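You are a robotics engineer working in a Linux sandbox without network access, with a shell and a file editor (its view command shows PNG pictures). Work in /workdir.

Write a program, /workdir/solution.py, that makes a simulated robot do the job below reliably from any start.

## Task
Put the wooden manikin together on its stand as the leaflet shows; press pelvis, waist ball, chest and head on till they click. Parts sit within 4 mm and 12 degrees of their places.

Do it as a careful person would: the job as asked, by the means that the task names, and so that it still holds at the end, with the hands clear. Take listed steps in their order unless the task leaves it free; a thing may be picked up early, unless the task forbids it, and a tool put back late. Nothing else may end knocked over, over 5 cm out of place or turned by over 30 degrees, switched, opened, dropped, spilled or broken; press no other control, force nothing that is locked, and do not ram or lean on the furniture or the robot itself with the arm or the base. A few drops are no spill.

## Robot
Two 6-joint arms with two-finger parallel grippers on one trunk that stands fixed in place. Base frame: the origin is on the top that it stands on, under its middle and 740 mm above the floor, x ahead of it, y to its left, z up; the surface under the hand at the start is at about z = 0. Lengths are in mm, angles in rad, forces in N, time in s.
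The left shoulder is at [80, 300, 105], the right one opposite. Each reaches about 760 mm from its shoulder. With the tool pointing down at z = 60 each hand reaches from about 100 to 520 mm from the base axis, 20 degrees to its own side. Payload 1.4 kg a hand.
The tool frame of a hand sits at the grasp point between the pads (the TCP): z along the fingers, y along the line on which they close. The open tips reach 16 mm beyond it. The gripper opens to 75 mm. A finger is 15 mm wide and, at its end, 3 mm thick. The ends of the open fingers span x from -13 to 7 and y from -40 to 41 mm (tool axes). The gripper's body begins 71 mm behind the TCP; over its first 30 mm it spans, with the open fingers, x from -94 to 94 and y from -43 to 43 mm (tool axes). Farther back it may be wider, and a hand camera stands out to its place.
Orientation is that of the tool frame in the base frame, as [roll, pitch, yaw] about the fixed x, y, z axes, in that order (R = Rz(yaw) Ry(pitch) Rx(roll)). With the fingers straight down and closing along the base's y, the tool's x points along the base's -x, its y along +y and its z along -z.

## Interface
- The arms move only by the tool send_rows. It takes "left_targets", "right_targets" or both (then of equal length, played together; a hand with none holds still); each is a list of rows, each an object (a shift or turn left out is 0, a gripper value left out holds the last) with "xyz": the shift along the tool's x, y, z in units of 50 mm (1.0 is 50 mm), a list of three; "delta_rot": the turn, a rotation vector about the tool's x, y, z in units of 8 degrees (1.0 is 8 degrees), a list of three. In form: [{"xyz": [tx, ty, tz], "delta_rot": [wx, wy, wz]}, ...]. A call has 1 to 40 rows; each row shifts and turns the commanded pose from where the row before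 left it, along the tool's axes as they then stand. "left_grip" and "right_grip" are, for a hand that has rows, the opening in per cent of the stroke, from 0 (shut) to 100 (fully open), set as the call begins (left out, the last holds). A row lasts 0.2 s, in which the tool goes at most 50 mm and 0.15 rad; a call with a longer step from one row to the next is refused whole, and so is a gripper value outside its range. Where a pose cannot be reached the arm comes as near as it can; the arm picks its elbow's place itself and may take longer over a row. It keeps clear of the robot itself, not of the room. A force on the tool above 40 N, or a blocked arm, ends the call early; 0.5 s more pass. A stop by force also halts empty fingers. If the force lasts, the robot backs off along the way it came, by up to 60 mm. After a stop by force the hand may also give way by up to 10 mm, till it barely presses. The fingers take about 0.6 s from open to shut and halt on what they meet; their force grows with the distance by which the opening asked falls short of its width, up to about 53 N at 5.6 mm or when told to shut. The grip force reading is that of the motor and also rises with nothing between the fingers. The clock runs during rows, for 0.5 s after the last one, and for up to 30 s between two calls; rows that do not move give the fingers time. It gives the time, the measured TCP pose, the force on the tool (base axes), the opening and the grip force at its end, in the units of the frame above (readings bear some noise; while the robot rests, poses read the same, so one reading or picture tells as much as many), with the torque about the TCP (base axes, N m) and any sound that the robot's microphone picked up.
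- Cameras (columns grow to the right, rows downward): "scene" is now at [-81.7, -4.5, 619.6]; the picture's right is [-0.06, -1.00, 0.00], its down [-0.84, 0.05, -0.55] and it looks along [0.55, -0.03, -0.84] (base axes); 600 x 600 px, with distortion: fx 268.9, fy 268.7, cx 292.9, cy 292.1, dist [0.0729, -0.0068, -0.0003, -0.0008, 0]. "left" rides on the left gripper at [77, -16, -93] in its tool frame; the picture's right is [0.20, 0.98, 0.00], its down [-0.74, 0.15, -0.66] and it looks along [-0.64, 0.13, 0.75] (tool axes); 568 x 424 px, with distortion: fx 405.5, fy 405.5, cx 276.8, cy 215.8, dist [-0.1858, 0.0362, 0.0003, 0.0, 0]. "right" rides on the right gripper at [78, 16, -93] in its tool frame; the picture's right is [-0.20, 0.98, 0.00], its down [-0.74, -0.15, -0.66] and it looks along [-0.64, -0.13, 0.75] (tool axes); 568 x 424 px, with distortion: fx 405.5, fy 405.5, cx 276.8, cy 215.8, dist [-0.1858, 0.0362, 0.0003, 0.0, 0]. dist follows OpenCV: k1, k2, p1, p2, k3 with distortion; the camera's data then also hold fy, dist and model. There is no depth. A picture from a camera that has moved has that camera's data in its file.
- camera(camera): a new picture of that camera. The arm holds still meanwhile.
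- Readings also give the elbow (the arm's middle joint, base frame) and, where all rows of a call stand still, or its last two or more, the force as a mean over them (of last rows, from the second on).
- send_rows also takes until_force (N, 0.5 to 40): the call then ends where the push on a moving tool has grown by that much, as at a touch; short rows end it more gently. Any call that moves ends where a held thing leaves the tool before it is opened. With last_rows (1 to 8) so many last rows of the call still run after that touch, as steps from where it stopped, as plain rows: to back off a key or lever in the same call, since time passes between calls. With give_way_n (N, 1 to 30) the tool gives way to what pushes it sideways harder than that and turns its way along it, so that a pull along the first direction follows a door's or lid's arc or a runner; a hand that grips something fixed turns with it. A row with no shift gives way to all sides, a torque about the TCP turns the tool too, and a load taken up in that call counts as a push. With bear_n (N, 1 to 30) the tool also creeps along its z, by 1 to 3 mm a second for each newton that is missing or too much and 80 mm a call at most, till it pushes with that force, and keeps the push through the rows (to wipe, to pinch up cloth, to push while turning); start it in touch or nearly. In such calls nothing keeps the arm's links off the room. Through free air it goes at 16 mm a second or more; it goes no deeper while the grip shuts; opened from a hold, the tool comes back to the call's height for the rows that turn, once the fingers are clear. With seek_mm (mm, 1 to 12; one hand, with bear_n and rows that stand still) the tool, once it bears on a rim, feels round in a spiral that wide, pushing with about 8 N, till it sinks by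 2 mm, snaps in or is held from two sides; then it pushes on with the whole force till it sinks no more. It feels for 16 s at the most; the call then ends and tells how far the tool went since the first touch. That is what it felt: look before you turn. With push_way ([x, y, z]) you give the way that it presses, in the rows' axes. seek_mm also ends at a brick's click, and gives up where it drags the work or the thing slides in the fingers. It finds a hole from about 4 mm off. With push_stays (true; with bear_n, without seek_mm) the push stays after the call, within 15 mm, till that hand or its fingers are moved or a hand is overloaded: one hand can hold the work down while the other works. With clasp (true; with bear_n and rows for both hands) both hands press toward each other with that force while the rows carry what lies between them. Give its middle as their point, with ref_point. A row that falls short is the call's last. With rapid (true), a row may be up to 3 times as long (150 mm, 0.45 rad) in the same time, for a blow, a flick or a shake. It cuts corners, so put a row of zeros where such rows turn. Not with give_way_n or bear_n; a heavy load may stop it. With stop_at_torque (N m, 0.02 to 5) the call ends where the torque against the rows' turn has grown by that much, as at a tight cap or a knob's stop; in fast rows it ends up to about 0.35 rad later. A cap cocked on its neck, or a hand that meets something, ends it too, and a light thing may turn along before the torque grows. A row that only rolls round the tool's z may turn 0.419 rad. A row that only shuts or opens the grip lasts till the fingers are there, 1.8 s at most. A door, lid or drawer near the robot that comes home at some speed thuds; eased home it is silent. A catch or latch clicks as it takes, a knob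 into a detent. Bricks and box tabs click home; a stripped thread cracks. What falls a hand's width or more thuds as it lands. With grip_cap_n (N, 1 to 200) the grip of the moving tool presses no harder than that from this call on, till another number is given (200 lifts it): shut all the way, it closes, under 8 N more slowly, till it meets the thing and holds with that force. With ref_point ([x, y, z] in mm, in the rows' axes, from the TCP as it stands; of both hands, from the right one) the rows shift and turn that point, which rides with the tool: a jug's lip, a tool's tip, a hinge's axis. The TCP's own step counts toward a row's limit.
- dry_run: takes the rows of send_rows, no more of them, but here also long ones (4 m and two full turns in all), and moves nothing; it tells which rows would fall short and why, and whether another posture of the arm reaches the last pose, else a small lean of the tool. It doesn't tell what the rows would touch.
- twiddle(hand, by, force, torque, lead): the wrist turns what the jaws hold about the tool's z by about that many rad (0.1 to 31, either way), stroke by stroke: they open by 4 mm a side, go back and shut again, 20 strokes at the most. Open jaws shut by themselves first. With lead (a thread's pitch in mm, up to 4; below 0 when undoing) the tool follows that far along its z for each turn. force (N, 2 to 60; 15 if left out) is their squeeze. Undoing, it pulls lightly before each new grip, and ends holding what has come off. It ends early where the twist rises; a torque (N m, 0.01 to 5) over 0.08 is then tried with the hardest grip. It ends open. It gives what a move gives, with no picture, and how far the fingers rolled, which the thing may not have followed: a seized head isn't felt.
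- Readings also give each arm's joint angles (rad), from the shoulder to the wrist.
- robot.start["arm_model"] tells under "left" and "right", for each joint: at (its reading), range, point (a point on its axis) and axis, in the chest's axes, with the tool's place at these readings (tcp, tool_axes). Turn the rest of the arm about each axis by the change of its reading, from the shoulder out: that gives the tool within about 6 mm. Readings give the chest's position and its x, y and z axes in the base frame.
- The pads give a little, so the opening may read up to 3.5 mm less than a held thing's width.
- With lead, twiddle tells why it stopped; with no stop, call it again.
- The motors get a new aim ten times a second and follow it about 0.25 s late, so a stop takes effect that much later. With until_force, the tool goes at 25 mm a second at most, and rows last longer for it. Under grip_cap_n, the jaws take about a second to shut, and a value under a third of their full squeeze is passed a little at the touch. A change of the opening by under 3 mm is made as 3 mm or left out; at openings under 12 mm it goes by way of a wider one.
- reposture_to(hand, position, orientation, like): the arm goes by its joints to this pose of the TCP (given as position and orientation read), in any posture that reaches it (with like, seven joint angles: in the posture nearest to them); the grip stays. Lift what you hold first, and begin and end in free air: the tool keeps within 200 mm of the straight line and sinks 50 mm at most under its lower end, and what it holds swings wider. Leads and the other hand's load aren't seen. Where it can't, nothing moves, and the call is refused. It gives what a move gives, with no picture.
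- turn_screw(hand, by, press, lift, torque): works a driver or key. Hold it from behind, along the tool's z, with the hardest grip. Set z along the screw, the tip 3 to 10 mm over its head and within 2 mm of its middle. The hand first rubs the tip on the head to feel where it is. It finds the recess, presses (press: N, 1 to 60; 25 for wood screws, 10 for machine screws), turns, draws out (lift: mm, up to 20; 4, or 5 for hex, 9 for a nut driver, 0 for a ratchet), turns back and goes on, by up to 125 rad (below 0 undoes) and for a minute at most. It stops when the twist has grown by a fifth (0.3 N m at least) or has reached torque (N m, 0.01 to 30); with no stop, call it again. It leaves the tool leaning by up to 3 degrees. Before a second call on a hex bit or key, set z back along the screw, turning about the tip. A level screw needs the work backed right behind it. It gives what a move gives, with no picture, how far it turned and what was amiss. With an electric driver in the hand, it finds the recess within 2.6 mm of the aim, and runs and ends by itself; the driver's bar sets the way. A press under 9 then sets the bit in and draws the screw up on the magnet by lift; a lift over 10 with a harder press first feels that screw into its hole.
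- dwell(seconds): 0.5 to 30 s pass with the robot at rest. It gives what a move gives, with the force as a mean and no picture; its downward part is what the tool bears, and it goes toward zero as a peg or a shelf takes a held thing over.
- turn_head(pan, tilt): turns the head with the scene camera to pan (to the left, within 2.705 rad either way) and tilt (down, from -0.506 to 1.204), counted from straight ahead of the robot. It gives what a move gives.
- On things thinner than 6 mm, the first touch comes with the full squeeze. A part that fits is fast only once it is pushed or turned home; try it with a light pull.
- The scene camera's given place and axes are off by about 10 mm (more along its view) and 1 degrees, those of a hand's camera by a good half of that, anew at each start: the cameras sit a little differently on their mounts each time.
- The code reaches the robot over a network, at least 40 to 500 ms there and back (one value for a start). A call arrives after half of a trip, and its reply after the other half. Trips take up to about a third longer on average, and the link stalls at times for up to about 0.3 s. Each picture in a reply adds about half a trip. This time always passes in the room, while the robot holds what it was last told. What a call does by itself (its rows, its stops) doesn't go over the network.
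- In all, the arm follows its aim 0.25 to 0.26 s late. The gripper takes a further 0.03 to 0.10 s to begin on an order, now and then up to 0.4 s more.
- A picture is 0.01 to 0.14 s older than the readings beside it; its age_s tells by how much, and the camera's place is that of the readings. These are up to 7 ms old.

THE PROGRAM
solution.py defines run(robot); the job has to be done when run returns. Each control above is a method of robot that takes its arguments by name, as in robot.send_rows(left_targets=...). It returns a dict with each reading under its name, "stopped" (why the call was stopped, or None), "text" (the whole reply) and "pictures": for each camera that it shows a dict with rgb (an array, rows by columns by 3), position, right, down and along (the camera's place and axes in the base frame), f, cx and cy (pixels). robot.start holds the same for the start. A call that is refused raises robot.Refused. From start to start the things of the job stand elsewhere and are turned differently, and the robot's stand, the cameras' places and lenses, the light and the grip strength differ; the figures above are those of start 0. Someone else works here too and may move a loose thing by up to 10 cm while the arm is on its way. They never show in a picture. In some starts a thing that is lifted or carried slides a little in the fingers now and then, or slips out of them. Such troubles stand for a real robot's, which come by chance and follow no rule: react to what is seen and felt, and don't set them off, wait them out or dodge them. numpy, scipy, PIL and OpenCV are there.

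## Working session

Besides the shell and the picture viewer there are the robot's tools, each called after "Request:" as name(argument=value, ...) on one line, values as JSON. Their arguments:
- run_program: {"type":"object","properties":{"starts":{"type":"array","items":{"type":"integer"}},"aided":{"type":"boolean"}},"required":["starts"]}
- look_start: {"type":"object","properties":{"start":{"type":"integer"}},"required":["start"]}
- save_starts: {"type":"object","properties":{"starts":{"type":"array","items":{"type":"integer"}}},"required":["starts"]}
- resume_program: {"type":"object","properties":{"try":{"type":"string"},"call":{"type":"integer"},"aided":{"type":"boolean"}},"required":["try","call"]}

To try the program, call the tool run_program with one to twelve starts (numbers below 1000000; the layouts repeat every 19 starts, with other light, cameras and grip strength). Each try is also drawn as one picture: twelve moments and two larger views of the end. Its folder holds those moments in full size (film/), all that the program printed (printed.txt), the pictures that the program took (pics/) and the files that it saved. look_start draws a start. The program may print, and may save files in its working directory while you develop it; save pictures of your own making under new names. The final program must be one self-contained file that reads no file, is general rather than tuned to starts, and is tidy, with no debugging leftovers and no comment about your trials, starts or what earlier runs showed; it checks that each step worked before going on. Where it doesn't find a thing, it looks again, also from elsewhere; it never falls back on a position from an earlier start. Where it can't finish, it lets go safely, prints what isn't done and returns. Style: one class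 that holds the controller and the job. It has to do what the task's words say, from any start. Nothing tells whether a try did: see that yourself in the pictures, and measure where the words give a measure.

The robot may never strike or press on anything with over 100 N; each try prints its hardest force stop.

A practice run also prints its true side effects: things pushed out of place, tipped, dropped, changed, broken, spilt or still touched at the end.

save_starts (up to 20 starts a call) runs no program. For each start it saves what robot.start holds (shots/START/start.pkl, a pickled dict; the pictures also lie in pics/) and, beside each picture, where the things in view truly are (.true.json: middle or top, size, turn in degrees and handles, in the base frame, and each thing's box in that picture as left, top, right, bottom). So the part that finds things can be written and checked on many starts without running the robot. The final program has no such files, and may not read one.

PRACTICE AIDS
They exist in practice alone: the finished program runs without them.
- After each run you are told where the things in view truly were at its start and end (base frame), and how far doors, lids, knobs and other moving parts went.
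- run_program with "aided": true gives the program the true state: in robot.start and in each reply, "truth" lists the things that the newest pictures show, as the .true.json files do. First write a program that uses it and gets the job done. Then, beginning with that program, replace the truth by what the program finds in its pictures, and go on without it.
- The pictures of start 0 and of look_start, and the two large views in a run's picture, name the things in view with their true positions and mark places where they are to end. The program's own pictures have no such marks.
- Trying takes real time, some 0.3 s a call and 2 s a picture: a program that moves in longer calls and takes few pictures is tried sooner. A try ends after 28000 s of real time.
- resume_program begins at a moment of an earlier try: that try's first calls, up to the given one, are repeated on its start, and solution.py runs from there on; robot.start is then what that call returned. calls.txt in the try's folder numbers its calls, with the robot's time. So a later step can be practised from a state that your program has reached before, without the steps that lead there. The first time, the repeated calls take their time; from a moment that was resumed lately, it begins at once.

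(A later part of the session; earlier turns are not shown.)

```bash
cd /workdir/dev; cat src/80_handling.py; cat devhooks.py; cat exp/main.py; cat lg.sh; cat ed.py; cat off.py
```

```text
    # ------------------------------------------------------------ picking up and putting down

    def pick(self, plan):
        """Looks at a thing from close by, takes it up and sees how it lies in the fingers."""
        hand, thing, arm = plan.hand, plan.thing, self.arms[plan.hand]
        before = thing.pose
        arm.tried.append(self.joints_for(hand, before @ plan.grasp))
        self.grip(hand, plan.width + PICK_SPARE)
        self.travel(hand, self.joints_for(hand, before @ plan.grasp @ shift(UP * -STANDOFF)), rest=3)
        self.recheck([self.shoot(hand)], thing)
        if thing.pose is None or np.linalg.norm(deviation(thing.pose, before)[:3]) > 5:
            return
        tool = nearest_spin(thing.kind, thing.pose, before) @ plan.grasp
        self.glide(hand, tool @ shift(UP * -STANDOFF / 2))
        self.settle(hand, tool, 1.6, step=6)
        self.grip(hand, 0, grip_cap_n=GRIP_FORCE)
        if not -4.5 < self.gap(hand) - plan.width < 3:
            self.grip(hand, plan.width + PICK_SPARE)
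            self.glide(hand, tool @ shift(UP * -STANDOFF))
            self.lose(thing)
            raise Setback(f"the fingers missed the {thing.kind.name}")
        arm.held, arm.width, arm.placing = thing, self.gap(hand), plan.placing
        arm.grasp = inverse(self.tool(hand)) @ tool @ inverse(plan.grasp)
        arm.grasp[1, 3] = inverse(plan.grasp)[1, 3]
        self.glide(hand, shift(UP * LIFT) @ tool, step=6, rest=2)
        self.follow_load(hand, [self.shoot(hand)])

    def follow_load(self, hand, views, others=(), thorough=True):
        """Finds how the held part lies in the fingers, in which it may have turned or slid."""
        arm, tool = self.arms[hand], self.tool(hand)
        pads = tool @ make_pose(about(0, np.pi / 2), UP * 5)
        part = expect(arm.held, (2, 1, 0.04, 0.12), tool @ arm.grasp, pads)
        turned = pads @ make_pose(about(2, [0, 0.17, -0.17, 0.35, -0.35])) @ inverse(pads) @ part.pose
        guesses = [*turned, *shift(np.outer([-5, -10], UP)) @ part.pose]
        self.refit(views, [part, *others], guesses if thorough else guesses[:1])
        log('  in hand',deviation(part.pose,tool@arm.grasp)*[1,1,1,57,57,57],part.support,part.seen,*[(t.support.round(2),t.seen,(deviation(t.pose,t.prior)*[1,1,1,57,57,57]).round(1)) for t in others]); self.snap('held',views,[part,*others],carry(part.pose,UP*8),None if part.kind is not ARM else 45)  #D
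        if part.support > STILL_THERE:
            arm.grasp = inverse(tool) @ part.pose

    def let_go(self, hand):
        """Takes the push off, opens the fingers and draws the hand back."""
        arm, tool = self.arms[hand], self.tool(hand)
        part, arm.trim = arm.held, UP * arm.trim[2].clip(0, 4)
        self.glide(hand, tool, step=6)
        part.pose, arm.held = self.tool(hand) @ arm.grasp, None
        self.grip(hand, max(self.gap(hand) + 1.5 + PLACE_SPARE, LEAST_GAP))
        self.glide(hand, shift(UP * 4) @ tool @ shift(UP * -STANDOFF), step=7, rest=2)

    def put_down(self, hand, pose):
        """Sets the held part down on the table and looks how it has come to rest."""
        arm = self.arms[hand]
        part = arm.held
        self.travel(hand, self.joints_for(hand, shift(UP * LIFT) @ pose @ inverse(arm.grasp)), rest=2)
        self.follow_load(hand, [self.shoot(hand)])
        self.settle(hand, shift(UP * 5) @ pose @ inverse(arm.grasp), 2.0, step=6)
        self.ease(hand, -UP * ((self.tool(hand) @ arm.grasp - pose)[2, 3] + 4))
        self.let_go(hand)
        part.pose, part.stopovers = make_pose(pose[:3, :3], (*part.pose[:2, 3], pose[2, 3])), part.stopovers + 1
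        self.recheck([self.shoot(hand)], part)

    # ------------------------------------------------------------ fitting a part

    def both_views(self, hand):
        """A view from the working hand and one from the watching hand."""
        expect(self.figure, (1.5, 0.8, 0.004, 0.015), upright(self.figure.pose, BOARD_TOP))
        return [self.shoot(hand), self.shoot(OTHER[hand], LOOSE_VIEW)]

    def line_up(self, hand, seat):
        """Brings the held part to just over its peg, going by both cameras."""
        arm = self.arms[hand]
        for attempt in range(5):
            self.follow_load(hand, self.both_views(hand), [self.figure], thorough=attempt < 2)
            if self.figure.support < STILL_THERE / 2:
                self.lose(self.figure)
                raise Setback("the stand is not where it was")
            pose = self.tool(hand) @ arm.grasp
            goal = shift(UP * (seat.lead + HOVER)) @ nearest_spin(seat.kind, self.seat_pose(seat), pose)
            miss = deviation(goal, pose)
            log('  miss',miss*[1,1,1,57,57,57])  #D
            if attempt and np.linalg.norm(miss * (1, 1, 0.3, 35, 35, 30)) < 1.5 + 0.2 * attempt:
                return
            self.settle(hand, goal @ inverse(arm.grasp), 1.0, step=4)

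    def offset(self, hand, seat):
        """Where the held part is from its seat."""
        return (self.tool(hand) @ self.arms[hand].grasp - self.seat_pose(seat))[:3, 3]

    def is_on(self, hand, seat):
        return self.offset(hand, seat)[2] < max(seat.lead / 2, seat.kind.tight + 1.2)

    def feel_down(self, hand, seat):
        """Lowers the held part in steps that keep it over its seat, stirring where it sticks. Gives whether it went on."""
        offset, stalls = self.offset(hand, seat), 0
        for _ in range(14):
            entered = offset[2] < seat.lead - 3
            if offset[2] < max(seat.kind.tight, 1.0) or stalls > 3:
                break
            depth = max(offset[2] + 0.5, 3) if entered else 1.5 if stalls else 3.0
            self.ease(hand, np.r_[np.clip(-0.7 * offset[:2], -1.5, 1.5), -depth], 1.2 + 0.6 * stalls)
            before, offset = offset, self.offset(hand, seat)
            stalls = stalls + 1 if before[2] - offset[2] < 0.8 and offset[2] < seat.lead + 1 else 0
            log('  down',offset,stalls)  #D
        return self.is_on(hand, seat)

    def insert(self, hand, seat):
        """Lets the held part down over its peg, lifting it and lining it up anew as long as it stays on the tip."""
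        for _ in range(6):
            self.line_up(hand, seat)
            above = self.arms[hand].aim
            if self.feel_down(hand, seat):
                self.follow_load(hand, self.both_views(hand), [self.figure])
                log('  seated',self.offset(hand, seat))  #D
                if self.is_on(hand, seat):
                    return
            self.ease(hand, deviation(shift(UP * 6) @ above, self.arms[hand].aim)[:3])
        raise Setback(f"the {seat.name} does not go on")

    def press(self, hand, seat):
        """Pushes the held part straight down, harder and harder, till it clicks.

        The joints are springs, so each is commanded past its place by what its share of the push takes.
        """
        arm, start = self.arms[hand], self.offset(hand, seat)
        resting_joints, trim = solve_joints(hand, arm.aim), arm.trim
        ways, points = joint_axes(hand, self.links(hand, self.joints(hand)))
        levers = np.cross(ways, self.seat_pose(seat)[:3, 3] - points)
        unread = JOINT_SAG[:, None] / 1000 * levers
        give, push = levers / JOINT_STIFFNESS[:, None] + unread, np.zeros(3)
        self.grip(hand, 0, grip_cap_n=200)
        for force in PRESS_FORCES:
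            slip = self.offset(hand, seat) + levers.T @ unread @ push - start * (1, 1, 0)
            log('  press',push,slip,self.reading.get(hand+'_mean force'),self.clicked)  #D
            if self.clicked or np.linalg.norm(slip[:2]) > 5 or slip[2] < -8:
                break
            push = np.r_[0.5 * slip[:2], force]
            self.follow(hand, [resting_joints - give @ push], step=6, rest=2)
        self.follow(hand, [resting_joints], step=12, rest=1)
        arm.trim = trim

    def fit_part(self, hand, seat, goal):
        """Puts the held part on its seat while the other hand's camera watches."""
        arm, watcher = self.arms[hand], OTHER[hand]
        part, tool = arm.held, goal @ inverse(arm.grasp)
        stages = self.joints_for(hand, np.array([shift(UP * (seat.lead + 13)) @ tool, tool, tool @ shift(UP * -STANDOFF)]))
        self.grip(watcher, OPEN_GAP)
        posts = self.plan_watching(watcher, goal[:3, 3] + UP * seat.lead, stages, 0.3 if part.kind is ARM else 0.05)
        self.travel(hand, stages[0], rest=1)
        for joints in posts[:20:4]:
            path = self.find_path(watcher, self.joints(watcher), joints)
            if path:
                self.follow(watcher, path, rest=3)
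                break
        self.clicked = False
        self.insert(hand, seat)
        if part.kind.tight:
            self.press(hand, seat)
        self.let_go(hand)
        self.confirm(hand, seat, part)

    def confirm(self, hand, seat, part):
        """Looks whether a part that was let go sits on its seat. If so, it belongs to the figure from now on."""
        pose = nearest_spin(part.kind, self.seat_pose(seat), part.pose)
        views = self.both_views(hand)
        expect(part, (0.5, 1.0, 0.015, 0.1), pose)
        self.refit(views, [part, self.figure], shift(np.outer([0, 4, 8], UP)) @ pose)
        part.pose = nearest_spin(part.kind, part.pose, self.seat_pose(seat))
        miss = deviation(part.pose, self.seat_pose(seat))
        log('LEFT',seat.name,miss*[1,1,1,57,57,57],part.support,part.seen,self.clicked); self.snap('left',views,[part,self.figure],carry(part.pose,UP*8),45)  #D
        if part.support < STILL_THERE and not self.clicked:
            self.lose(part)
        elif self.clicked if part.kind.tight else np.linalg.norm(miss[:3]) < 2.5 and np.linalg.norm(miss[3:]) < 0.15:
            seat.pose = inverse(self.figure.pose) @ part.pose
            self.things.remove(part)
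            self.figure.kind = joined(self.figure.kind, part.kind, seat.pose)
            for arm in self.arms.values():
                arm.tried.clear()
import pickle as _pk, time as _time, os as _os, sys as _sys, glob as _glob, traceback as _tb
np.set_printoptions(precision=2,suppress=True,linewidth=220)
_LOG={'f':None,'t0':_time.time(),'calls':0,'quiet':False,'n':0,'live':False}
KIND={k.name:k for k in (FOOT,SHIN,THIGH,PELVIS,WAIST,CHEST,HEAD,ARM,STAND,POST)}
def log(*a):
    if _LOG['quiet']: return
    a=[round(float(x),2) if isinstance(x,(float,np.floating)) else x for x in a]
    if _LOG['f'] is None: print(*a)
    else: print(f"[{_LOG['calls']} {_time.time()-_LOG['t0']:.0f}s]",*a,file=_LOG['f'],flush=True)
def _log_move(self,hand,n,options):
    r=self.reading; d=deviation(self.read_pose(hand),self.arms[hand].aim)
    extra=[l for l in r['text'].split('\n') if l.strip() and not l.startswith(('left_','right_','t:','chest','head pan','left joints','right joints','truth'))]
    log('  mv',hand[0],n,{k:round(v,1) if isinstance(v,float) else v for k,v in options.items()} or '','at',self.tool(hand)[:3,3].round(1),'lag',d[:3].round(1),'F',r[hand+'_force'],'gap',r[hand+'_finger_gap'],r[hand+'_grip_force'],r['stopped'] or '',extra or '')
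ManikinBuilder.log_move=_log_move
def crop(view,point,half,size=240,up=None,im=None):
    uv,z=project(view.pose,np.array([point,np.array(point)+UP*10],float))
    s=half*FOCAL/z[0]/(size/2); d=unit(uv[0]-uv[1])
    A=np.array([[d[1],d[0]],[-d[0],d[1]]])*s
    M=np.c_[A,uv[0]-A@[size/2,size/2]]
    return cv2.warpAffine(view.rgb if im is None else im,M,(size,size),flags=cv2.INTER_CUBIC|cv2.WARP_INVERSE_MAP),M
def overlay(b,view,things,point,half,size=240,match=True):
    im,M=crop(view,point,half,size); Mi=cv2.invertAffineTransform(M); sc=b.screens(view)
    for t in things:
        if t.pose is None: continue
        e=visible_edges(view,t,sc,4)
        if not len(e.points): continue
        uv=project(view.pose,carry(t.pose,e.points))[0]
        for p in uv@Mi[:,:2].T+Mi[:,2]:
            x,y=np.round(p).astype(int)
            if 0<=x<size-1 and 0<=y<size-1: im[y:y+1+(size>300),x:x+1+(size>300)]=(0,255,255)
    return im
class _P(_pk.Pickler):
    def persistent_id(s,o): return o.name if isinstance(o,Record) and hasattr(o,'grasps') and hasattr(o,'spins') and KIND.get(o.name) is o else None
class _U(_pk.Unpickler):
    def persistent_load(s,n): return KIND[n]
def _bare(v):
    d={a:x for a,x in vars(v).items() if a not in('tones','usable','open','rgb','filled','other_hand')}
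    d['png']=cv2.imencode('.png',v.rgb)[1]; d['filled']=np.packbits(v.filled); d['other_hand']=[(None,p,m,o) for _,p,m,o in v.other_hand]; return Record(**d)
def _dress(b,v):
    v.rgb=cv2.imdecode(v.png,1); v.filled=np.unpackbits(v.filled).reshape(HEIGHT,WIDTH)>0
    v.other_hand=[(a[0],)+r[1:] for a,r in zip(hand_screens('left',np.eye(4),0,PALM),v.other_hand)]
    if b.arms[v.hand].mount is not None: b.develop(v)
    return v
def _state(b): return {k:v for k,v in vars(b).items() if k not in('robot','last_edges','reading')}|{'reading':{k:v for k,v in b.reading.items() if k not in('pictures','truth')}}
def _snap(self,tag,views,things,point=None,half=None):
    if not _LOG['live']: return
    point=middle_of(things[0]) if point is None else point
    ims=[overlay(self,v,things,point,half or max(45,things[0].kind.radius*1.2),400) for v in views]
    cv2.imwrite(f"s_{_LOG['calls']:04d}_{tag}.jpg",np.hstack(ims)[...,::-1],[cv2.IMWRITE_JPEG_QUALITY,90])
    with open(f"v_{_LOG['calls']:04d}_{tag}.pkl",'wb') as f: _P(f).dump((_state(self),[_bare(v) for v in views],things))
ManikinBuilder.snap=_snap
ManikinBuilder.log_view=lambda s,v:None
def _keep_survey(self,views,tag='survey'):
    if _LOG['live']:
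        with open(f'v_{tag}.pkl','wb') as f: _P(f).dump((_state(self),[_bare(v) for v in views],[]))
ManikinBuilder.keep_survey=_keep_survey
def _checkpoint(self):
    if _LOG['live']:
        log('CHECKPOINT',_LOG['calls'],self.reading['t'])
        with open(f"ck_{_LOG['calls']:04d}.pkl",'wb') as f: _P(f).dump((_state(self),[],[]))
ManikinBuilder.checkpoint=_checkpoint
def load_snap(path):
    st,V,T=_U(open(path,'rb')).load(); b=ManikinBuilder.__new__(ManikinBuilder); b.__dict__.update(st)
    return b,[_dress(b,v) for v in V],T
class Counting:
    def __init__(s,robot): s._r=robot; s.start=robot.start; s.Refused=robot.Refused; s.truth=robot.start.get('truth')
    def __getattr__(s,n):
        f=getattr(s._r,n)
        def g(*a,**k):
            r=f(*a,**k); _LOG['calls']+=1
            if 'truth' in r and r.get('pictures'): s.truth=r['truth']
            return r
        return g
def begin(robot):
    _LOG['f']=open('log.txt','w'); _LOG['t0']=_time.time(); _LOG['live']=True; cv2.setNumThreads(1)
    b=ManikinBuilder(Counting(robot))
    if robot.start['t']>1:
        path=open('/workdir/dev/resume.txt').read().strip(); c=load_snap(path)[0]
        _LOG['calls']=int(_os.path.basename(path).split('_')[1][:4])
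        log('resumed',path,c.reading['t'],robot.start['t'],[(c.reading[h+'_position'],robot.start[h+'_position']) for h in HANDS])
        del c.reading; fresh=b.arms; b.__dict__.update(c.__dict__); upgrade(b,fresh)
    return b
def upgrade(b,fresh):
    for h in HANDS: b.arms[h].__dict__.update(vars(fresh[h])|vars(b.arms[h]))
    for t in b.things: t.__dict__.update(vars(make_thing(t.kind))|vars(t))
    old=b.seats; b.seats=make_seats()
    for s,o in zip(b.seats,old): s.pose=o.pose
    if b.figure and b.figure.kind is not STAND:
        b.figure.kind=STAND
        for s in b.seats:
            if s.pose is not None: b.figure.kind=joined(b.figure.kind,s.kind,s.pose)
def _count(self):
    _LOG['n']+=1
    if _LOG['n']>_LOG.get('most',6): raise Exception('too many setbacks')
ManikinBuilder.count_setback=_count
def run(robot):
    b=begin(robot)
    try: b.build()
    except Exception: log(_tb.format_exc()); print(_tb.format_exc()[-400:])
#!/bin/bash
# lg.sh run[_start] first last [pattern to drop]
f=$(ls -d /workdir/runs/${1/_/_start} /workdir/runs/${1}_* 2>/dev/null | head -1)/log.txt
awk -v a=${2:-0} -v b=${3:-99999} '{ if (match($0,/^\[[0-9]+ /)) n=substr($0,2,RLENGTH-2)+0; if (n>=a && n<=b) print }' $f | grep -Ev "${4:- mv |CHECKP|watch|placing c|guesses}" | sed 's/np.float64//g; s/array//g; s/\[ */[/g' | tr -s ' ' | cut -c1-${W:-150}
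import glob
def sub(a,b):
    fs=[f for f in glob.glob('/workdir/dev/src/*.py') if a in open(f).read()]
    assert len(fs)==1 and open(fs[0]).read().count(a)==1,(fs,a)
    s=open(fs[0]).read(); open(fs[0],'w').write(s.replace(a,b))
def func(name,new,indent='    '):
    """replace a whole def"""
    import re
    pat=re.compile(r'^'+indent+'def '+name+r'\(.*?(?=^(?:'+indent+r'def |'+indent+r'# -----|\S)|\Z)',re.S|re.M)
    fs=[f for f in glob.glob('/workdir/dev/src/*.py') if pat.search(open(f).read())]
    assert len(fs)==1,(fs,name)
    s=open(fs[0]).read(); m=pat.search(s); old=m.group(0); tail=old[len(old.rstrip('\n')):]
    open(fs[0],'w').write(s[:m.start()]+(new.strip('\n')+tail if new else '')+s[m.end():])
"""offline helpers"""
import sys,pickle,json,glob,time
sys.path.insert(0,'/workdir/dev')
import sol
from sol import *
class Still:
    def __init__(s,n): s.start=pickle.load(open(f'/workdir/shots/{n%19}/start.pkl','rb'))
def raw_survey(n):
    return pickle.load(open(glob.glob(f'/workdir/runs/*_start{n}/survey.pkl')[0],'rb'))['views']
def truth(n):
    out={}
    for f in sorted(glob.glob(f'/workdir/shots/{n%19}/pics/*.true.json')):
        for t in json.load(open(f))['things']:
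            if 'manikin' in t['name']: out[(t['name'],tuple(t['centre']))]=t
    return list(out.values())
def sheet(ims,cols,name='a',sc=1):
    ims=[cv2.resize(i,None,fx=sc,fy=sc,interpolation=cv2.INTER_AREA if sc<1 else cv2.INTER_CUBIC) if sc!=1 else i for i in ims]
    H=max(i.shape[0] for i in ims);W=max(i.shape[1] for i in ims)
    M=np.zeros(((len(ims)+cols-1)//cols*H,cols*W,3),np.uint8)
    for k,i in enumerate(ims): M[k//cols*H:k//cols*H+i.shape[0],k%cols*W:k%cols*W+i.shape[1]]=i if i.ndim==3 else i[...,None]
    cv2.imwrite(f'/workdir/tmp/{name}.png',M[...,::-1])
def load_views(n):
    b=ManikinBuilder(Still(n)); V=[]
    for r in raw_survey(n):
        p=dict(rgb=r.rgb,f=r.focal[0],fy=r.focal[1],cx=r.centre[0],cy=r.centre[1],dist=r.dist,position=r.given[:3,3],right=r.given[:3,0],down=r.given[:3,1],along=r.given[:3,2])
        b.reading=dict(b.reading); b.reading[r.hand+'_position']=r.read_tool[:3,3]; b.reading[r.hand+'_orientation']=Rotation.from_matrix(r.read_tool[:3,:3]).as_euler('xyz'); b.arms[r.hand].play=r.play
        b.reading[r.hand+'_finger_gap']=r.gap
        V.append(b.make_view(r.hand,p)); V[-1].other_hand=[]
    return b,V
def old_views(run):
    """the 90 picture runs"""
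    L=[p for p in pickle.load(open(f'/workdir/runs/{run}/log.pkl','rb')) if p['cam']!='scene']
    b=ManikinBuilder(Still(int(run.split('start')[1]))); V=[]
    for i,p in enumerate(L):
        h=p['cam']; b.reading=p['r']
        k=[0,1,3,4,5,6]
        b.arms[h].play=p['dirn'][h] if 'dirn' in p else np.tanh((np.array(p['r'][h+'_joint angles'])-L[i-1]['r'][h+'_joint angles'])[k]/0.01)
        V.append(b.make_view(h,p)); V[-1].tag=p['tag']; V[-1].other_hand=[]
    return b,V
def save_state(b,V,name,**k):
    W=[Record(**{a:x for a,x in vars(v).items() if a not in('tones','usable','open')}) for v in V]
    T=[(t.kind.name,t.pose) for t in b.things]
    pickle.dump(dict(arms=b.arms,V=W,T=T,board=getattr(b,'board',None),**k),open(f'/workdir/tmp/{name}.pkl','wb'))
def load_state(name,n=0):
    d=pickle.load(open(f'/workdir/tmp/{name}.pkl','rb')); b=ManikinBuilder(Still(n)); b.arms=d['arms']; b.board=d['board']
    b.things=[make_thing(KIND[k],p) for k,p in d['T']]
    if b.things: b.stand=b.things[0]
    for v in d['V']: b.develop(v)
    return b,d['V'],d
def show_fit(b,V,T,size=200,cols=8,pick=slice(0,2)):
    ims=[]
    for t in T:
        c=middle_of(t); ims+=[overlay(b,v,b.things,c,t.kind.radius*1.1,size) for v in nearest_views(V,c,9)[pick]]
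    sheet(ims,cols)
def compare(b,n):
    T=truth(n); A=[t['centre'] for t in T if t['name']=='manikin arm']; sx,sy=np.mean(A,0)[:2]-[90,5]
    T=[t for t in T if t['name'][8:] in KIND and t['name'][8:] not in('arm','stand')]
    F=[t for t in b.things if t.kind.name not in('arm','stand','post')]
    G=make_pose(position=np.r_[b.things[0].pose[:2,3]-[sx,sy],0]); pairs=[]
    for t in T:
        c=[f for f in F if f.kind.name==t['name'][8:] and np.linalg.norm(middle_of(f)-carry(G,t['centre']))<20]
        if c: pairs.append((t,c[0]))
        else: print('   MISSED',t['name'],t['centre'],t['tilt'])
    for f in F:
        if not any(f is p[1] for p in pairs): print('   EXTRA',f.kind.name,middle_of(f),f.support)
    S=np.array([t['centre'] for t,_ in pairs]);D=np.array([middle_of(f) for _,f in pairs]); a=S[:,:2]-S[:,:2].mean(0);d=D[:,:2]-D[:,:2].mean(0)
    yaw=np.arctan2((a[:,0]*d[:,1]-a[:,1]*d[:,0]).sum(),(a*d).sum()); E=np.c_[d-a@about(2,yaw)[:2,:2].T,D[:,2]-S[:,2]]
    tilt=np.array([np.degrees(np.arccos(f.pose[2,2]))-t['tilt'] for t,f in pairs])
    print(n,len(pairs),'of',len(T),'max err',np.abs(E).max(0),'tilt',tilt.round(0),'support',np.array([f.support for _,f in pairs]))

def plot(series,size=(260,300),title=''):
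    """series: list of (x,y,colour)"""
    im=np.full(size+(3,),255,np.uint8); X=np.concatenate([np.ravel(s[0]) for s in series]); Y=np.concatenate([np.ravel(s[1]) for s in series])
    lo=np.array([X.min(),Y.min()]); hi=np.array([X.max(),Y.max()]); sp=hi-lo+1e-9
    f=lambda x,y:(int(15+(x-lo[0])/sp[0]*(size[1]-30)),int(size[0]-20-(y-lo[1])/sp[1]*(size[0]-40)))
    cv2.line(im,f(lo[0],0),f(hi[0],0),(190,)*3); cv2.line(im,f(0,lo[1]),f(0,hi[1]),(190,)*3)
    for x,y,c in series:
        for a,b in zip(np.ravel(x),np.ravel(y)): cv2.circle(im,f(a,b),2,{'r':(255,0,0),'g':(0,160,0),'b':(0,0,255),'k':(0,0,0)}[c],-1)
    cv2.putText(im,f'{title} y {lo[1]:.1f}..{hi[1]:.1f}',(2,12),0,.42,(0,0,0)); cv2.putText(im,f'x {lo[0]:.1f}..{hi[0]:.1f}',(2,size[0]-4),0,.42,(0,0,0)); im[:,-1]=0; im[-1]=0
    return im
```

```bash
cd /workdir/dev; ls /workdir/runs | tail -12; W=130 ./lg.sh 027_17 60 260 ' mv |CHECKP|watch|placing c|guesses|  down' | head -120
```

```text
023_start0
024_start0
025_start0
026_start0
027_start1
027_start13
027_start14
027_start17
027_start2
027_start4
027_start5
027_start9
[66 191s] in hand [0.57 2.03 1.24 2.59 -0.29 -0.1 ] 0.5 85
[68 213s] in hand [-0.23 1.33 0.3 0.42 0.38 0.25] 0.64 88
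[76 225s] recheck foot [0.58 -1.45 -0.22 0.16 0.44 -0.65] 0.64 93
[76 238s] PLAN foot left 3.82 [275.67 -243.65 8.78] [273.07 30.81 26.78] [0. 8.17 36.36] [-0. -0.74 -0.67]
[79 246s] recheck foot [1.98 -0.45 0.13 0.34 1.17 -1.87] 0.43 98
[85 254s] in hand [-2.12 1.48 0.98 1.13 2.61 -0.93] 0.43 113
[87 269s] in hand [-0.3 0.4 -0.41 -1.74 0.89 0.61] 0.62 114
[93 278s] recheck foot [0.82 -2.43 -0.43 1.96 0.45 4.29] 0.59 103
[93 279s] PLAN foot left 1.87 [282.29 -252.08 8.57] [273.07 30.81 26.78] [2.3 8.6 35.47] [-0.21 -0.78 -0.59]
[96 282s] recheck foot [-1.28 -1.45 -0.83 1.78 0.19 0.68] 0.59 100
[102 290s] in hand [0.98 3.13 0.87 -0.51 0.08 -0.31] 0.65 107
[106 308s] in hand [-0.1 -0.92 0.01 -1.36 0.18 -0.26] 0.61 160 ((0.64), 490, ([-0.4, -1. , 0. , 0.1, 0.1, -0.1]))
[106 308s] miss [1.04 -2.24 -8.52 1.17 -0.2 0.08]
[110 312s] in hand [0.21 -0.04 0.19 0.65 -0.05 0.22] 0.6 160 ((0.64), 439, ([0.5, 0.3, 0.1, 0.1, 0. , 0. ]))
[110 312s] miss [0.25 -0.09 -1.16 -0.42 -0.04 -0.18]
[119 344s] in hand [-0.21 1.33 0.22 2.31 -0.56 -0.76] 0.65 161 ((0.64), 453, ([-0.4, 0. , 0.3, 0.1, 0.1, 0.2]))
[119 344s] miss [-0.1 -1.08 -3.35 -2.68 0.35 0.82]
[124 349s] in hand [0.12 0.1 -0.31 0.38 -0.09 -0.85] 0.61 164 ((0.63), 436, ([1.1, 0.7, -0.2, -0. , 0. , -0.4]))
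[124 349s] miss [0.9 0.26 1.55 -0.9 -0.15 0.79]
[133 376s] in hand [0.08 -0.07 -0.08 -0.21 0.08 -0.16] 0.63 166 ((0.64), 481, ([-1.1, -1.1, 0.1, 0.1, 0.1, -0.2]))
[133 376s] miss [0.05 -0.63 -4.91 -0.1 -0.53 0.75]
[137 380s] in hand [-0.01 -0.02 0.08 0.39 -0.09 -0.3 ] 0.62 165 ((0.62), 438, ([0.5, 0.6, 0.1, 0.1, 0.1, 0.3]))
[137 380s] miss [0.39 -0.25 -0.48 -0.51 -0.28 0.65]
[144 394s] in hand [-0.12 0.16 -0.57 -1.25 0.08 -0.85] 0.64 107 ((0.66), 432, ([0. , 0. , -0.2, -0.1, 0.1, 0.1]))
[144 394s] seated [0.01 -0.01 0.13]
[149 400s] LEFT left foot [-0.23 0.07 0.15 -0.35 -0.02 -1.02] 0.65 129 False
[149 405s] PLAN foot left 8.89 [307.8 298.11 9.38] [378.27 153.06 9. ] [-0. -0.84 36.96] [0. 0.1 -0.99]
[152 413s] recheck foot [0.46 0. 0.49 0.39 0.43 -0.14] 0.6 83
[158 421s] in hand [0.62 -0.61 0.79 2.06 0.46 0.36] 0.57 75
[160 433s] in hand [-0.27 0.04 0.18 0.96 0.04 0.29] 0.59 74
[166 444s] recheck foot [-0.52 1.11 0.7 0.81 0.39 -1.34] 0.6 85
[166 448s] PLAN foot left 5.63 [379.29 155.28 9.7 ] [273.43 -7.21 26.77] [-10.8 0. 20. ] [-0. -0. -1.]
[169 456s] recheck foot [0.88 1.51 0.74 -0.35 0.54 0.53] 0.62 88
[175 464s] in hand [-0.1 -0.4 0.48 -1.46 -0.42 -0.81] 0.54 85
[179 487s] in hand [-0.29 1.5 -1.03 -0.97 -0.98 0.74] 0.7 67 ((0.54), 601, ([-0.5, -0.2, -0. , 0.2, 0.2, 0. ]))
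[179 487s] miss [-2.84 -4.11 -8.34 1.58 0.63 -1.08]
[184 493s] in hand [-0.2 0.06 -0.03 0.21 -0.22 0.34] 0.68 79 ((0.54), 739, ([-1. , 0.4, 0.3, 0.3, 0.3, -0.1]))
[184 493s] miss [-1.97 0.18 0.32 0.2 0.33 -0.54]
[189 501s] in hand [-0.03 0.17 0. -0.54 -0.13 0.01] 0.69 79 ((0.53), 735, ([-0.1, -0.1, 0.1, 0.3, 0.4, 0. ]))
[189 501s] miss [-0.93 0.06 0.13 0.94 0.61 -0.2 ]
[204 571s] in hand [0.13 -0.33 0.37 1.69 -1.06 -0.18] 0.71 80 ((0.53), 647, ([0.1, 0.5, 0. , 0.1, 0.5, 0.1]))
[204 571s] miss [0.92 -2.49 -6.91 -1.59 2. 0.35]
[209 576s] in hand [0.18 -0.34 0.35 -2. -0.65 0.45] 0.68 79 ((0.55), 714, ([0.8, -0.2, -0. , 0.3, 0.3, -0. ]))
[209 576s] miss [0.76 -0.32 -0.88 2.01 0.82 -0.4 ]
[226 655s] in hand [0.32 0.32 -0.45 6.13 -0.22 -0.91] 0.64 78 ((0.53), 668, ([-0.4, 0.2, 0.1, 0.2, 0.3, -0.1]))
[226 655s] miss [-1.88 2.72 -5.12 -3.45 1.05 0.6 ]
[231 662s] in hand [-0.27 0.03 0.29 0.6 0.33 0.03] 0.68 71 ((0.58), 691, ([0.9, -0.4, -0. , 0.2, 0.2, 0.2]))
[231 662s] miss [0.42 -0.79 1.28 -1.5 -0.34 0.39]
[242 704s] in hand [0.05 0. 0.19 0.99 0.38 -0.15] 0.69 77 ((0.57), 781, ([0. , -0.6, -1.3, 0.1, 0.3, -0. ]))
[242 704s] seated [-0.2 0.98 3.07]
[247 712s] LEFT right foot [-0.2 0.9 1.92 -0.92 0.08 0.69] 0.72 75 False
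[247 714s] PLAN shin left 0.58 [254.27 222.77 9.16] [272.82 31.41 47.08] [-3.7 -1.65 37.94] [0.74 0.33 -0.59]
[250 721s] recheck shin [0.45 -0.67 -0.16 0. 0.45 0.66] 0.54 115
[255 727s] in hand [0.63 0.16 0.06 0.03 -1.03 0.09] 0.61 87
[259 743s] in hand [-0.07 0.94 -0.05 0.91 -0.08 -0.22] 0.74 135 ((0.58), 576, ([0.8, -0.6, -0.6, -0.1, -0.1, -0.4]))
[259 743s] miss [0.99 -1.96 -9.22 -1.3 -0.21 -0. ]
```

```bash
cd /workdir/dev; W=150 ./lg.sh 027_17 106 145 'CHECKP|watch|placing c|guesses' | head -80; for s in 2 14 17; do echo $s; W=120 ./lg.sh 027_$s 0 9999 | grep -E 'LEFT|SETB' | awk '{print $1,$3,$4,$5,$6,$7,$8,$9}' | tr '\n' ';' | cut -c1-1500; echo; done
```

```text
[106 308s] in hand [-0.1 -0.92 0.01 -1.36 0.18 -0.26] 0.61 160 ((0.64), 490, ([-0.4, -1. , 0. , 0.1, 0.1, -0.1]))
[106 308s] miss [1.04 -2.24 -8.52 1.17 -0.2 0.08]
[107 310s] mv l 4 at [273.6 35.4 75.6] lag [-0.3 0.7 0.9] F [0.2, 0.2, 0.6] gap 3.7 30.6 
[108 311s] mv l 2 at [273.6 35. 75.6] lag [-0.2 1. 1.7] F [-0.3, 0.5, 0.7] gap 3.7 31.1 
[110 312s] in hand [0.21 -0.04 0.19 0.65 -0.05 0.22] 0.6 160 ((0.64), 439, ([0.5, 0.3, 0.1, 0.1, 0. , 0. ]))
[110 312s] miss [0.25 -0.09 -1.16 -0.42 -0.04 -0.18]
[111 314s] mv l 5 at [274. 34.9 72.3] lag [0.2 1.1 1.4] F [1.3, -0.6, 0.9] gap 3.7 31.0 
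[111 314s] down [0.08 0.02 9.37] 0
[112 317s] mv l 5 at [275. 34.1 71. ] lag [0.9 0. 3.2] F [-0.4, 0.2, 1.9] gap 3.7 30.3 
[112 317s] down [1.13 -0.92 8.13] 0
[113 320s] mv l 5 at [274.9 33.7 70.8] lag [1.5 -1. 6.2] F [1.0, 0.6, 3.8] gap 3.7 30.2 
[113 320s] down [1.23 -1.49 7.92] 1
[114 325s] mv l 8 at [274.6 33. 70.4] lag [2.4 -2.5 7.5] F [-0.6, -0.4, 3.5] gap 3.7 30.7 
[114 325s] down [1.12 -2.55 7.55] 2
[115 330s] mv l 10 at [274. 32.8 70.3] lag [3. -3.8 9. ] F [-1.5, 0.9, 2.8] gap 3.7 30.7 
[115 330s] down [0.68 -3.11 7.52] 3
[116 336s] mv l 13 at [273.6 32.7 70.1] lag [3.2 -5.2 10.4] F [-1.2, -0.1, 3.0] gap 3.7 31.2 
[116 336s] down [0.32 -3.52 7.42] 4
[117 342s] mv l 18 at [273.9 34.8 77.7] lag [0.7 1.2 -2.2] F [-1.6, 0.9, -0.2] gap 3.7 30.5 
[119 344s] in hand [-0.21 1.33 0.22 2.31 -0.56 -0.76] 0.65 161 ((0.64), 453, ([-0.4, 0. , 0.3, 0.1, 0.1, 0.2]))
[119 344s] miss [-0.1 -1.08 -3.35 -2.68 0.35 0.82]
[120 345s] mv l 4 at [273.9 35.2 70.9] lag [0.5 0.8 -2.4] F [-0.3, -2.3, -3.9] gap 3.7 30.5 
[121 347s] mv l 2 at [273.8 35.2 71.1] lag [0.3 0.6 -4.4] F [-2.0, 0.2, -0.6] gap 3.7 30.9 
[122 348s] mv l 2 at [274.3 35.5 72.4] lag [0.9 0.9 -5.3] F [-0.4, -0.2, -1.5] gap 3.7 30.6 
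[124 349s] in hand [0.12 0.1 -0.31 0.38 -0.09 -0.85] 0.61 164 ((0.63), 436, ([1.1, 0.7, -0.2, -0. , 0. , -0.4]))
[124 349s] miss [0.9 0.26 1.55 -0.9 -0.15 0.79]
[125 351s] mv l 5 at [274.6 35.4 72.9] lag [0.5 0.6 -1.8] F [-0.6, -1.4, 0.5] gap 3.7 30.4 
[125 351s] down [-0.59 -0.42 10.46] 0
[126 352s] mv l 5 at [275.4 36.8 71.1] lag [1. 1.7 -0.6] F [-0.8, 0.3, 1.1] gap 3.7 30.5 
[126 352s] down [0.37 0.9 8.68] 0
[127 355s] mv l 5 at [276.4 35.3 70.6] lag [1.5 0.4 2. ] F [1.7, -0.4, 1.8] gap 3.7 30.8 
[127 355s] down [1.41 -0.82 8.23] 1
[128 358s] mv l 8 at [276.3 35. 70.6] lag [2.5 -0.4 3.6] F [0.8, 0.1, 2.1] gap 3.7 30.8 
[128 358s] down [1.48 -1.3 8.22] 2
[129 363s] mv l 10 at [275.8 34.5 70.4] lag [3.3 -1.5 5. ] F [-1.2, 0.6, 2.6] gap 3.7 30.6 
[129 363s] down [1.22 -2.14 8.05] 3
[130 370s] mv l 13 at [275.2 34.1 70.4] lag [3.6 -3.1 6.5] F [0.7, 0.9, 2.3] gap 3.7 30.7 
[130 370s] down [0.53 -2.77 8.09] 4
[131 375s] mv l 18 at [274.3 35.7 79.2] lag [0.6 0.9 -4.6] F [0.8, 0.2, -1.6] gap 3.7 31.0 
[133 376s] in hand [0.08 -0.07 -0.08 -0.21 0.08 -0.16] 0.63 166 ((0.64), 481, ([-1.1, -1.1, 0.1, 0.1, 0.1, -0.2]))
[133 376s] miss [0.05 -0.63 -4.91 -0.1 -0.53 0.75]
[134 378s] mv l 3 at [275.4 35.7 77.1] lag [1.3 0.9 -0.9] F [2.1, -0.1, 0.4] gap 3.7 30.8 
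[135 378s] mv l 2 at [274.2 36. 74.7] lag [1. 1.4 -1.4] F [2.3, 0.6, 0.5] gap 3.7 30.8 
[137 380s] in hand [-0.01 -0.02 0.08 0.39 -0.09 -0.3 ] 0.62 165 ((0.62), 438, ([0.5, 0.6, 0.1, 0.1, 0.1, 0.3]))
[137 380s] miss [0.39 -0.25 -0.48 -0.51 -0.28 0.65]
[138 382s] mv l 5 at [274.1 35.8 72.9] lag [0.6 1.3 -0.1] F [-0.8, 1.4, 0.5] gap 3.7 30.6 
[138 382s] down [-0.38 0.04 10.24] 0
[139 384s] mv l 5 at [274.6 35. 70.3] lag [0.7 0.6 0.3] F [-0.2, 1.1, 4.2] gap 3.7 30.8 
[139 384s] down [0.23 -0.78 7.66] 0
[140 387s] mv l 5 at [274.2 35.4 69.6] lag [1. 0.8 2.5] F [-0.6, 0.1, 1.9] gap 3.7 30.9 
[140 387s] down [-0.19 -0.31 6.88] 1
[141 390s] mv l 8 at [274.4 35.8 64.2] lag [1.3 1.2 -1.4] F [-1.0, 0.0, -0.7] gap 3.7 31.1 
[141 390s] down [-0.11 0.09 1.54] 0
[142 393s] mv l 5 at [274.5 35.6 63. ] lag [1.2 1. 0.4] F [-0.1, 0.3, 1.0] gap 3.7 30.9 
[142 393s] down [0.13 -0.08 0.34] 0
[144 394s] in hand [-0.12 0.16 -0.57 -1.25 0.08 -0.85] 0.64 107 ((0.66), 432, ([0. , 0. , -0.2, -0.1, 0.1, 0.1]))
[144 394s] seated [0.01 -0.01 0.13]
[145 396s] mv l 1 at [274.8 35.9 63.1] lag [1. 0.7 -1.6] F [-3.7, 0.0, -1.2] gap 3.7 31.0 
2
[84 LEFT left foot [1.34 0.53 3.9 -0.19;[106 SETBACK the left arm stopped: stopped in;[169 LEFT left foot [-0.75 -0.16 0.58 0.05;[218 LEFT left foot [-0.49 0.03 0.02 0.1;[298 LEFT right foot [-0.05 0.49 1.55 -0.41;[389 LEFT right shin [0.09 -0.68 -1.68 0.97;[433 LEFT left shin [-0.01 0.36 -0.11 -0.05;[477 LEFT right thigh [-0.21 0.29 0.1 -0.55;[534 LEFT left thigh [0.34 -0.41 0.16 -0.11;[591 LEFT pelvis [-0.32 0.01 -1.39 0.06 0.14;[628 LEFT waist ball [-0.07 0.14 0.76 0.33;[628 SETBACK no hand gets at the chest;[628 SETBACK no hand gets at the chest;[628 SETBACK no hand gets at the chest;[628 SETBACK no hand gets at the chest;[628 SETBACK no hand gets at the chest;[628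 SETBACK no hand gets at the chest;log('SETBACK',setback); #D      ;

14
[136 LEFT left foot [-0.35 0.18 -0.06 -0.46;[156 SETBACK the right arm finds no clear;[184 LEFT right foot [-0.72 0.7 7.05 -0.68;[846 SETBACK the right arm finds no clear;[847 SETBACK the right arm finds no clear;[883 LEFT right foot [0.27 -0.06 0.1 -0.4;[915 LEFT right shin [-0.02 0.06 -0.34 0.51;[986 LEFT left shin [0.12 -0.16 -0.09 0.29;[1024 LEFT right thigh [-0.24 0.24 -0.24 0.19;[1055 LEFT left thigh [0.04 -0.19 -0.18 0.12;[1094 LEFT pelvis [0.22 -0.1 -1.2 0.35 1.01;[1131 LEFT waist ball [-0.33 0.31 0.53 0.15;[1163 SETBACK the left arm stopped: stopped in;[1218 LEFT chest [-0.04 0.32 0.24 -0.05 0.04;[1247 LEFT left arm [-0.4 -0.19 0.74 -2.46;[1247 SETBACK no hand gets at the arm;[1247 SETBACK no hand gets at the arm;[1247 SETBACK no hand gets at the arm;log('SETBACK',setback); #D      ;

17
[149 LEFT left foot [-0.23 0.07 0.15 -0.35;[247 LEFT right foot [-0.2 0.9 1.92 -0.92;[275 LEFT left shin [0.73 -0.71 -0.01 0.01;[331 LEFT right shin [0.12 -1.36 -1.81 0.56;[360 LEFT right thigh [-0.09 0. -0.02 0.24;[389 LEFT left thigh [-0.09 -0.1 0.16 0.1;[426 LEFT pelvis [-0.33 0.03 -0.93 -0.12 0.32;[467 LEFT waist ball [-0.09 -0.04 0.51 -0.18;[520 LEFT chest [0.18 -0.08 0.35 0.38 0.06;[553 LEFT right arm [-0.68 -0.39 4.81 4.67;[582 LEFT right arm [-0.34 -0.04 0.66 1.47;[613 LEFT left arm [-0.44 -0.05 0.69 -1.77;[686 LEFT head [-0.35 0. 0.31 -0.4 1.18;
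```

```bash
cd /workdir/dev; W=140 ./lg.sh 027_14 50 190 'CHECKP|watch|placing c|guesses|  down| miss|mv . ([2-9]|[1-9][0-9]) at|mv . 1 at' | head -70; cat /workdir/runs/027_start14/printed.txt | tail -20 | cut -c1-250
```

```text
[50 70s] mv r 8 at [291.3 -334.2 230.2] lag [1.7 1.2 -0. ] F [1.6, 0.8, 0.9] gap 75.0 0.1 
[52 72s] mv r 8 at [227.9 -398.4 222.5] lag [0.2 0.6 -1.3] F [1.4, 0.7, 1.6] gap 75.0 0.0 
[54 76s] mv r 19 at [454.6 -158.6 252.9] lag [0.9 -0.4 0.4] F [-0.4, -1.7, -0.1] gap 75.0 0.0 
[56 80s] mv r 20 at [305.8 -413.4 246.6] lag [1.3 0.2 1.8] F [-1.7, 3.6, -7.1] gap 75.0 0.1 
[56 101s] calib 3543 ((0.24916075898626486), (1.1725836535410004))
[56 105s] kit [('stand', ([337.76, -47.29, 8.11]), (0.7)), ('post', ([435.78, 184.62, 7.77]), (0.49)), ('post', ([419.97, -275.62, 7.33]), (
[56 108s] kit ((0.24642923557367774), (1.3262355877964167)) [('stand', ([338.22, -47.33, 8.99]), (0.71)), ('post', ([436.22, 184.43, 9.01]),
[56 108s] [2.14 -0.44 -7.77 -0.35 -0.24 0.46 2.01 0.52 -0.95 -4.29 1.25 -4. -5.54 -3.97 -0.14 -0.27 -0.79]
[56 108s] [0.54 -3.51 -8.22 1.19 0.31 -0.24 -1.21 -0.22 -0.77 3.32 1.76 -2.09 5.52 3.89 -3.49 0.06 -0.11]
[56 119s] blob [442. -45.] 10.02 chest 0.85 429
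[56 122s] blob [244. 105.] 7.26 thigh 0.73 240
[56 126s] blob [385. 54.] 7.19 pelvis 0.76 345
[56 127s] blob [106. 27.] 7.04 thigh 0.84 120
[56 130s] blob [217. -129.] 6.38 shin 0.75 181
[56 132s] blob [325. -243.] 6.3 head 0.87 225
[56 134s] blob [172. 135.] 5.06 shin 0.82 188
[56 136s] blob [400. -183.] 4.59 waist ball 0.7 170
[56 139s] blob [466. 18.] 2.96 foot 0.69 236
[56 141s] blob [532. -210.] 2.72 foot 0.08 167
[56 143s] blob [232. 213.] 2.64 foot 0.7 183
[56 165s] PLAN foot left 3.45 [231.69 209.03 9.76] [331.88 220.64 9. ] [-8.84 0. 19.96] [0.1 0. -0.99]
[57 178s] mv l 1 {'left_grip': 44.8} at [310.4 414.1 265.4] lag [-1.6 0.4 0. ] F [0.0, -0.3, -0.7] gap 33.6 0.1 
[58 181s] mv l 23 at [231.1 223.2 70.4] lag [-0.9 0.5 0.8] F [0.4, -0.2, 0.3] gap 33.6 0.0 
[59 182s] recheck foot [0.93 0.67 0.4 0.13 0.1 2.14] 0.67 83
[60 183s] mv l 2 at [232.6 220.8 50.9] lag [1. 0.1 0.7] F [0.5, 0.2, 3.5] gap 33.6 0.1 
[61 184s] mv l 5 at [230.9 217.5 30.8] lag [-0.8 -1.1 0.5] F [0.2, 0.4, -0.6] gap 33.6 0.1 
[62 185s] mv l 1 {'left_grip': 0.0, 'grip_cap_n': 30.0} at [230.6 218.1 29.8] lag [-1.1 -0.5 -0.4] F [0.1, 1.6, 0.5] gap 18.4 31.1 
[63 188s] mv l 7 at [231.6 218. 58.1] lag [0.1 -0. -1.9] F [-0.4, -0.3, -0.7] gap 18.4 31.8 
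[64 188s] in hand [-0.36 2.3 1.52 6.23 1.9 -0.04] 0.61 73
[65 202s] mv l 30 at [328.9 212.5 59.6] lag [-1.7 0.6 3.1] F [0.2, 0.5, 1.1] gap 18.2 29.9 
[66 203s] in hand [0.49 -0.57 -1.02 -0.02 -1.73 -0.35] 0.55 74
[67 204s] mv l 5 at [327.9 213.3 34.6] lag [-2.9 0.9 2.2] F [1.9, -0.5, 0.2] gap 18.2 30.4 
[68 206s] mv l 2 at [329. 213.7 34. ] lag [-3.8 1.5 3.2] F [-3.2, 1.3, 1.3] gap 18.2 29.8 
[69 209s] mv l 2 at [329.3 213.8 34. ] lag [-4.8 2.1 4.3] F [-3.1, 0.5, 2.7] gap 18.2 30.3 
[70 215s] mv l 10 at [329.7 214.5 30.2] lag [-4.5 2.8 11.2] F [-0.6, 1.1, 7.5] gap 18.2 29.6 
[71 218s] mv l 3 at [328.5 214.9 30.4] lag [-1.3 0.7 0.2] F [2.1, 0.6, -0.4] gap 18.2 30.3 
[72 219s] mv l 1 {'left_grip': 35.6} at [328.7 214.9 30.3] lag [-1.1 0.7 0.1] F [-0.4, 0.5, 0.5] gap 27.1 0.1 
[73 221s] mv l 9 at [329.1 208.6 70.7] lag [-1.6 2.5 -2.3] F [0.3, -0.5, -1.2] gap 27.1 0.1 
[74 221s] recheck foot [-0.59 3.75 0.79 -0.12 -0.21 -1.73] 0.56 85
[74 222s] PLAN foot left 1.5 [328.91 226.42 9.79] [339.05 -28.35 26.8 ] [-2.3 8.6 32.47] [0.21 -0.78 -0.59]
[75 223s] mv l 1 {'left_grip': 25.9} at [328.2 208.4 72.1] lag [-2.5 2.3 -0.9] F [0.5, 0.5, -1.3] gap 19.8 0.0 
[76 226s] mv l 22 at [287.9 226.6 66.4] lag [0. 2. 0.8] F [1.3, -1.6, 0.7] gap 19.8 0.1 
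[77 227s] recheck foot [-0.65 -0.04 0.16 -0.25 0.57 -0.53] 0.66 101
[78 228s] mv l 2 at [302.7 226.7 55.3] lag [-1. 1.6 0.7] F [-1.9, -0.3, 2.2] gap 19.8 0.0 
[79 229s] mv l 5 at [319.2 226.7 44.7] lag [-0.4 1. 2. ] F [-0.3, -0.9, 2.0] gap 19.8 0.0 
[80 232s] mv l 1 {'left_grip': 0.0, 'grip_cap_n': 30.0} at [320.2 226.2 45.1] lag [0.6 0.4 2.4] F [0.6, -1.8, 0.2] gap 3.7 33.1 
[81 235s] mv l 8 at [318. 227.6 70.7] lag [-1.9 1.8 -1.8] F [0.1, 0.3, -1.0] gap 3.7 32.6 
[82 236s] in hand [1.01 0.91 0.43 0.66 0.64 0.41] 0.59 93
[83 243s] mv l 19 at [335.6 -14.7 86.6] lag [-1.9 3.4 4.1] F [0.4, -0.4, 0.9] gap 3.7 32.4 
[84 247s] mv r 20 at [277.2 -95.6 73.8] lag [1.1 -0.4 1. ] F [0.4, -1.3, 1.4] gap 75.0 0.0 
[86 249s] in hand [0.08 -1.97 -0.21 -0.48 0.57 -0. ] 0.51 151 ((0.65), 443, ([1.4, -0.4, 0.2, 0. , -0. , -0.7]))
[87 251s] mv l 4 at [336.3 -14.6 77. ] lag [-2.5 2.2 3.6] F [0.2, -0.3, 1.4] gap 3.7 32.0 
[88 252s] mv l 2 at [337.2 -16.6 72.5] lag [-2.8 2.3 1.8] F [-0.2, 0.9, 1.6] gap 3.7 32.8 
[89 253s] mv l 2 at [337. -16.4 71.4] lag [-3.4 3.3 0.2] F [-0.2, 0.2, 0.5] gap 3.7 32.0 
[91 256s] in hand [-0.21 1.26 0. 2.81 0.84 1.17] 0.52 158 ((0.67), 364, ([0.1, -0.2, 0. , -0.1, -0. , -0.8]))
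[92 258s] mv l 4 at [338. -20.6 73.3] lag [-2.1 0.5 1.6] F [0.5, 0.0, 0.6] gap 3.7 32.9 
[93 259s] mv l 2 at [337.8 -17.2 70. ] lag [-2.8 1.3 -1. ] F [-0.3, -1.0, -0.5] gap 3.7 32.7 
[94 260s] mv l 2 at [337.8 -16.6 70.1] lag [-3.1 1.8 -2.6] F [3.2, -2.8, -1.0] gap 3.7 32.3 
[96 261s] in hand [-0.48 -0.41 -0.43 -1.12 0.82 -0.18] 0.48 160 ((0.68), 373, ([-0.7, -0.6, -0. , -0.1, -0. , 0.2]))
[97 263s] mv l 5 at [338.5 -17.3 69.7] lag [-2.9 1.6 -0. ] F [-1.1, 0.8, 0.1] gap 3.7 32.5 
[98 267s] mv l 8 at [339.4 -18.1 69.3] lag [-1.9 0.8 0.9] F [1.1, 0.1, 3.1] gap 3.7 32.2 
[99 272s] mv l 10 at [339.1 -18.2 69.3] lag [-1.2 0. 2.4] F [-0.3, 0.6, 0.8] gap 3.7 33.0 
[100 279s] mv l 13 at [339.4 -18.5 69.2] lag [0.3 -0.7 3.7] F [0.6, 0.3, 0.9] gap 3.7 32.5 
[101 285s] mv l 13 at [337.5 -16.8 74.8] lag [-3.3 1.6 -3.7] F [0.0, 0.4, -1.5] gap 3.7 32.7 
[103 287s] in hand [0.4 -0.1 0.01 -0.71 0.42 0.49] 0.54 152 ((0.66), 398, ([-0.7, -0.6, 0.1, -0.1, -0. , -0.1]))
[104 289s] mv l 3 at [337. -17.8 73.7] lag [-3.2 1.8 -1.6] F [-0.9, 0.3, -0.9] gap 3.7 33.0 
[105 290s] mv l 2 at [337. -17.8 73.7] lag [-2.7 2.6 -1.3] F [-0.6, 1.5, -0.1] gap 3.7 32.7 
[106 291s] mv l 2 at [336.9 -17.8 73.6] lag [-2.2 3.2 -1.1] F [-1.1, 0.9, -0.5] gap 3.7 32.4 
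[108 293s] in hand [-0.1 0.18 0.34 1.19 -0.29 -0.46] 0.53 160 ((0.66), 379, ([0.4, 0.4, 0.2, -0.1, 0. , 0.2]))
[109 295s] mv l 5 at [337.6 -20.2 73.7] lag [-1.5 1.5 1.7] F [0.9, 0.4, 0.6] gap 3.7 32.6 
Setback: the right arm finds no clear way
Setback: the right arm finds no clear way
Setback: the right arm finds no clear way
Setback: the left arm stopped: stopped in row 12 (left hand): the held thing left the tool; the commanded pose is now the measured one
Setback: no hand gets at the arm
Setback: no hand gets at the arm
Setback: no hand gets at the arm
  try: b.build()
         ~~~~~~~^^
  File "solution.py", line 1820, in build
    log('SETBACK',setback); self.count_setback()  #D
                            ~~~~~~~~~~~~~~~~~~^^
  File "solution.py", line 1926, in _count
    if _LOG['n']>_LOG.get('most',6): raise Exception('too many setbacks')
                                     ^^^^^^^^^^^^^^^^^^^^^^^^^^^^^^^^^^^^
Exception: too many setbacks
```

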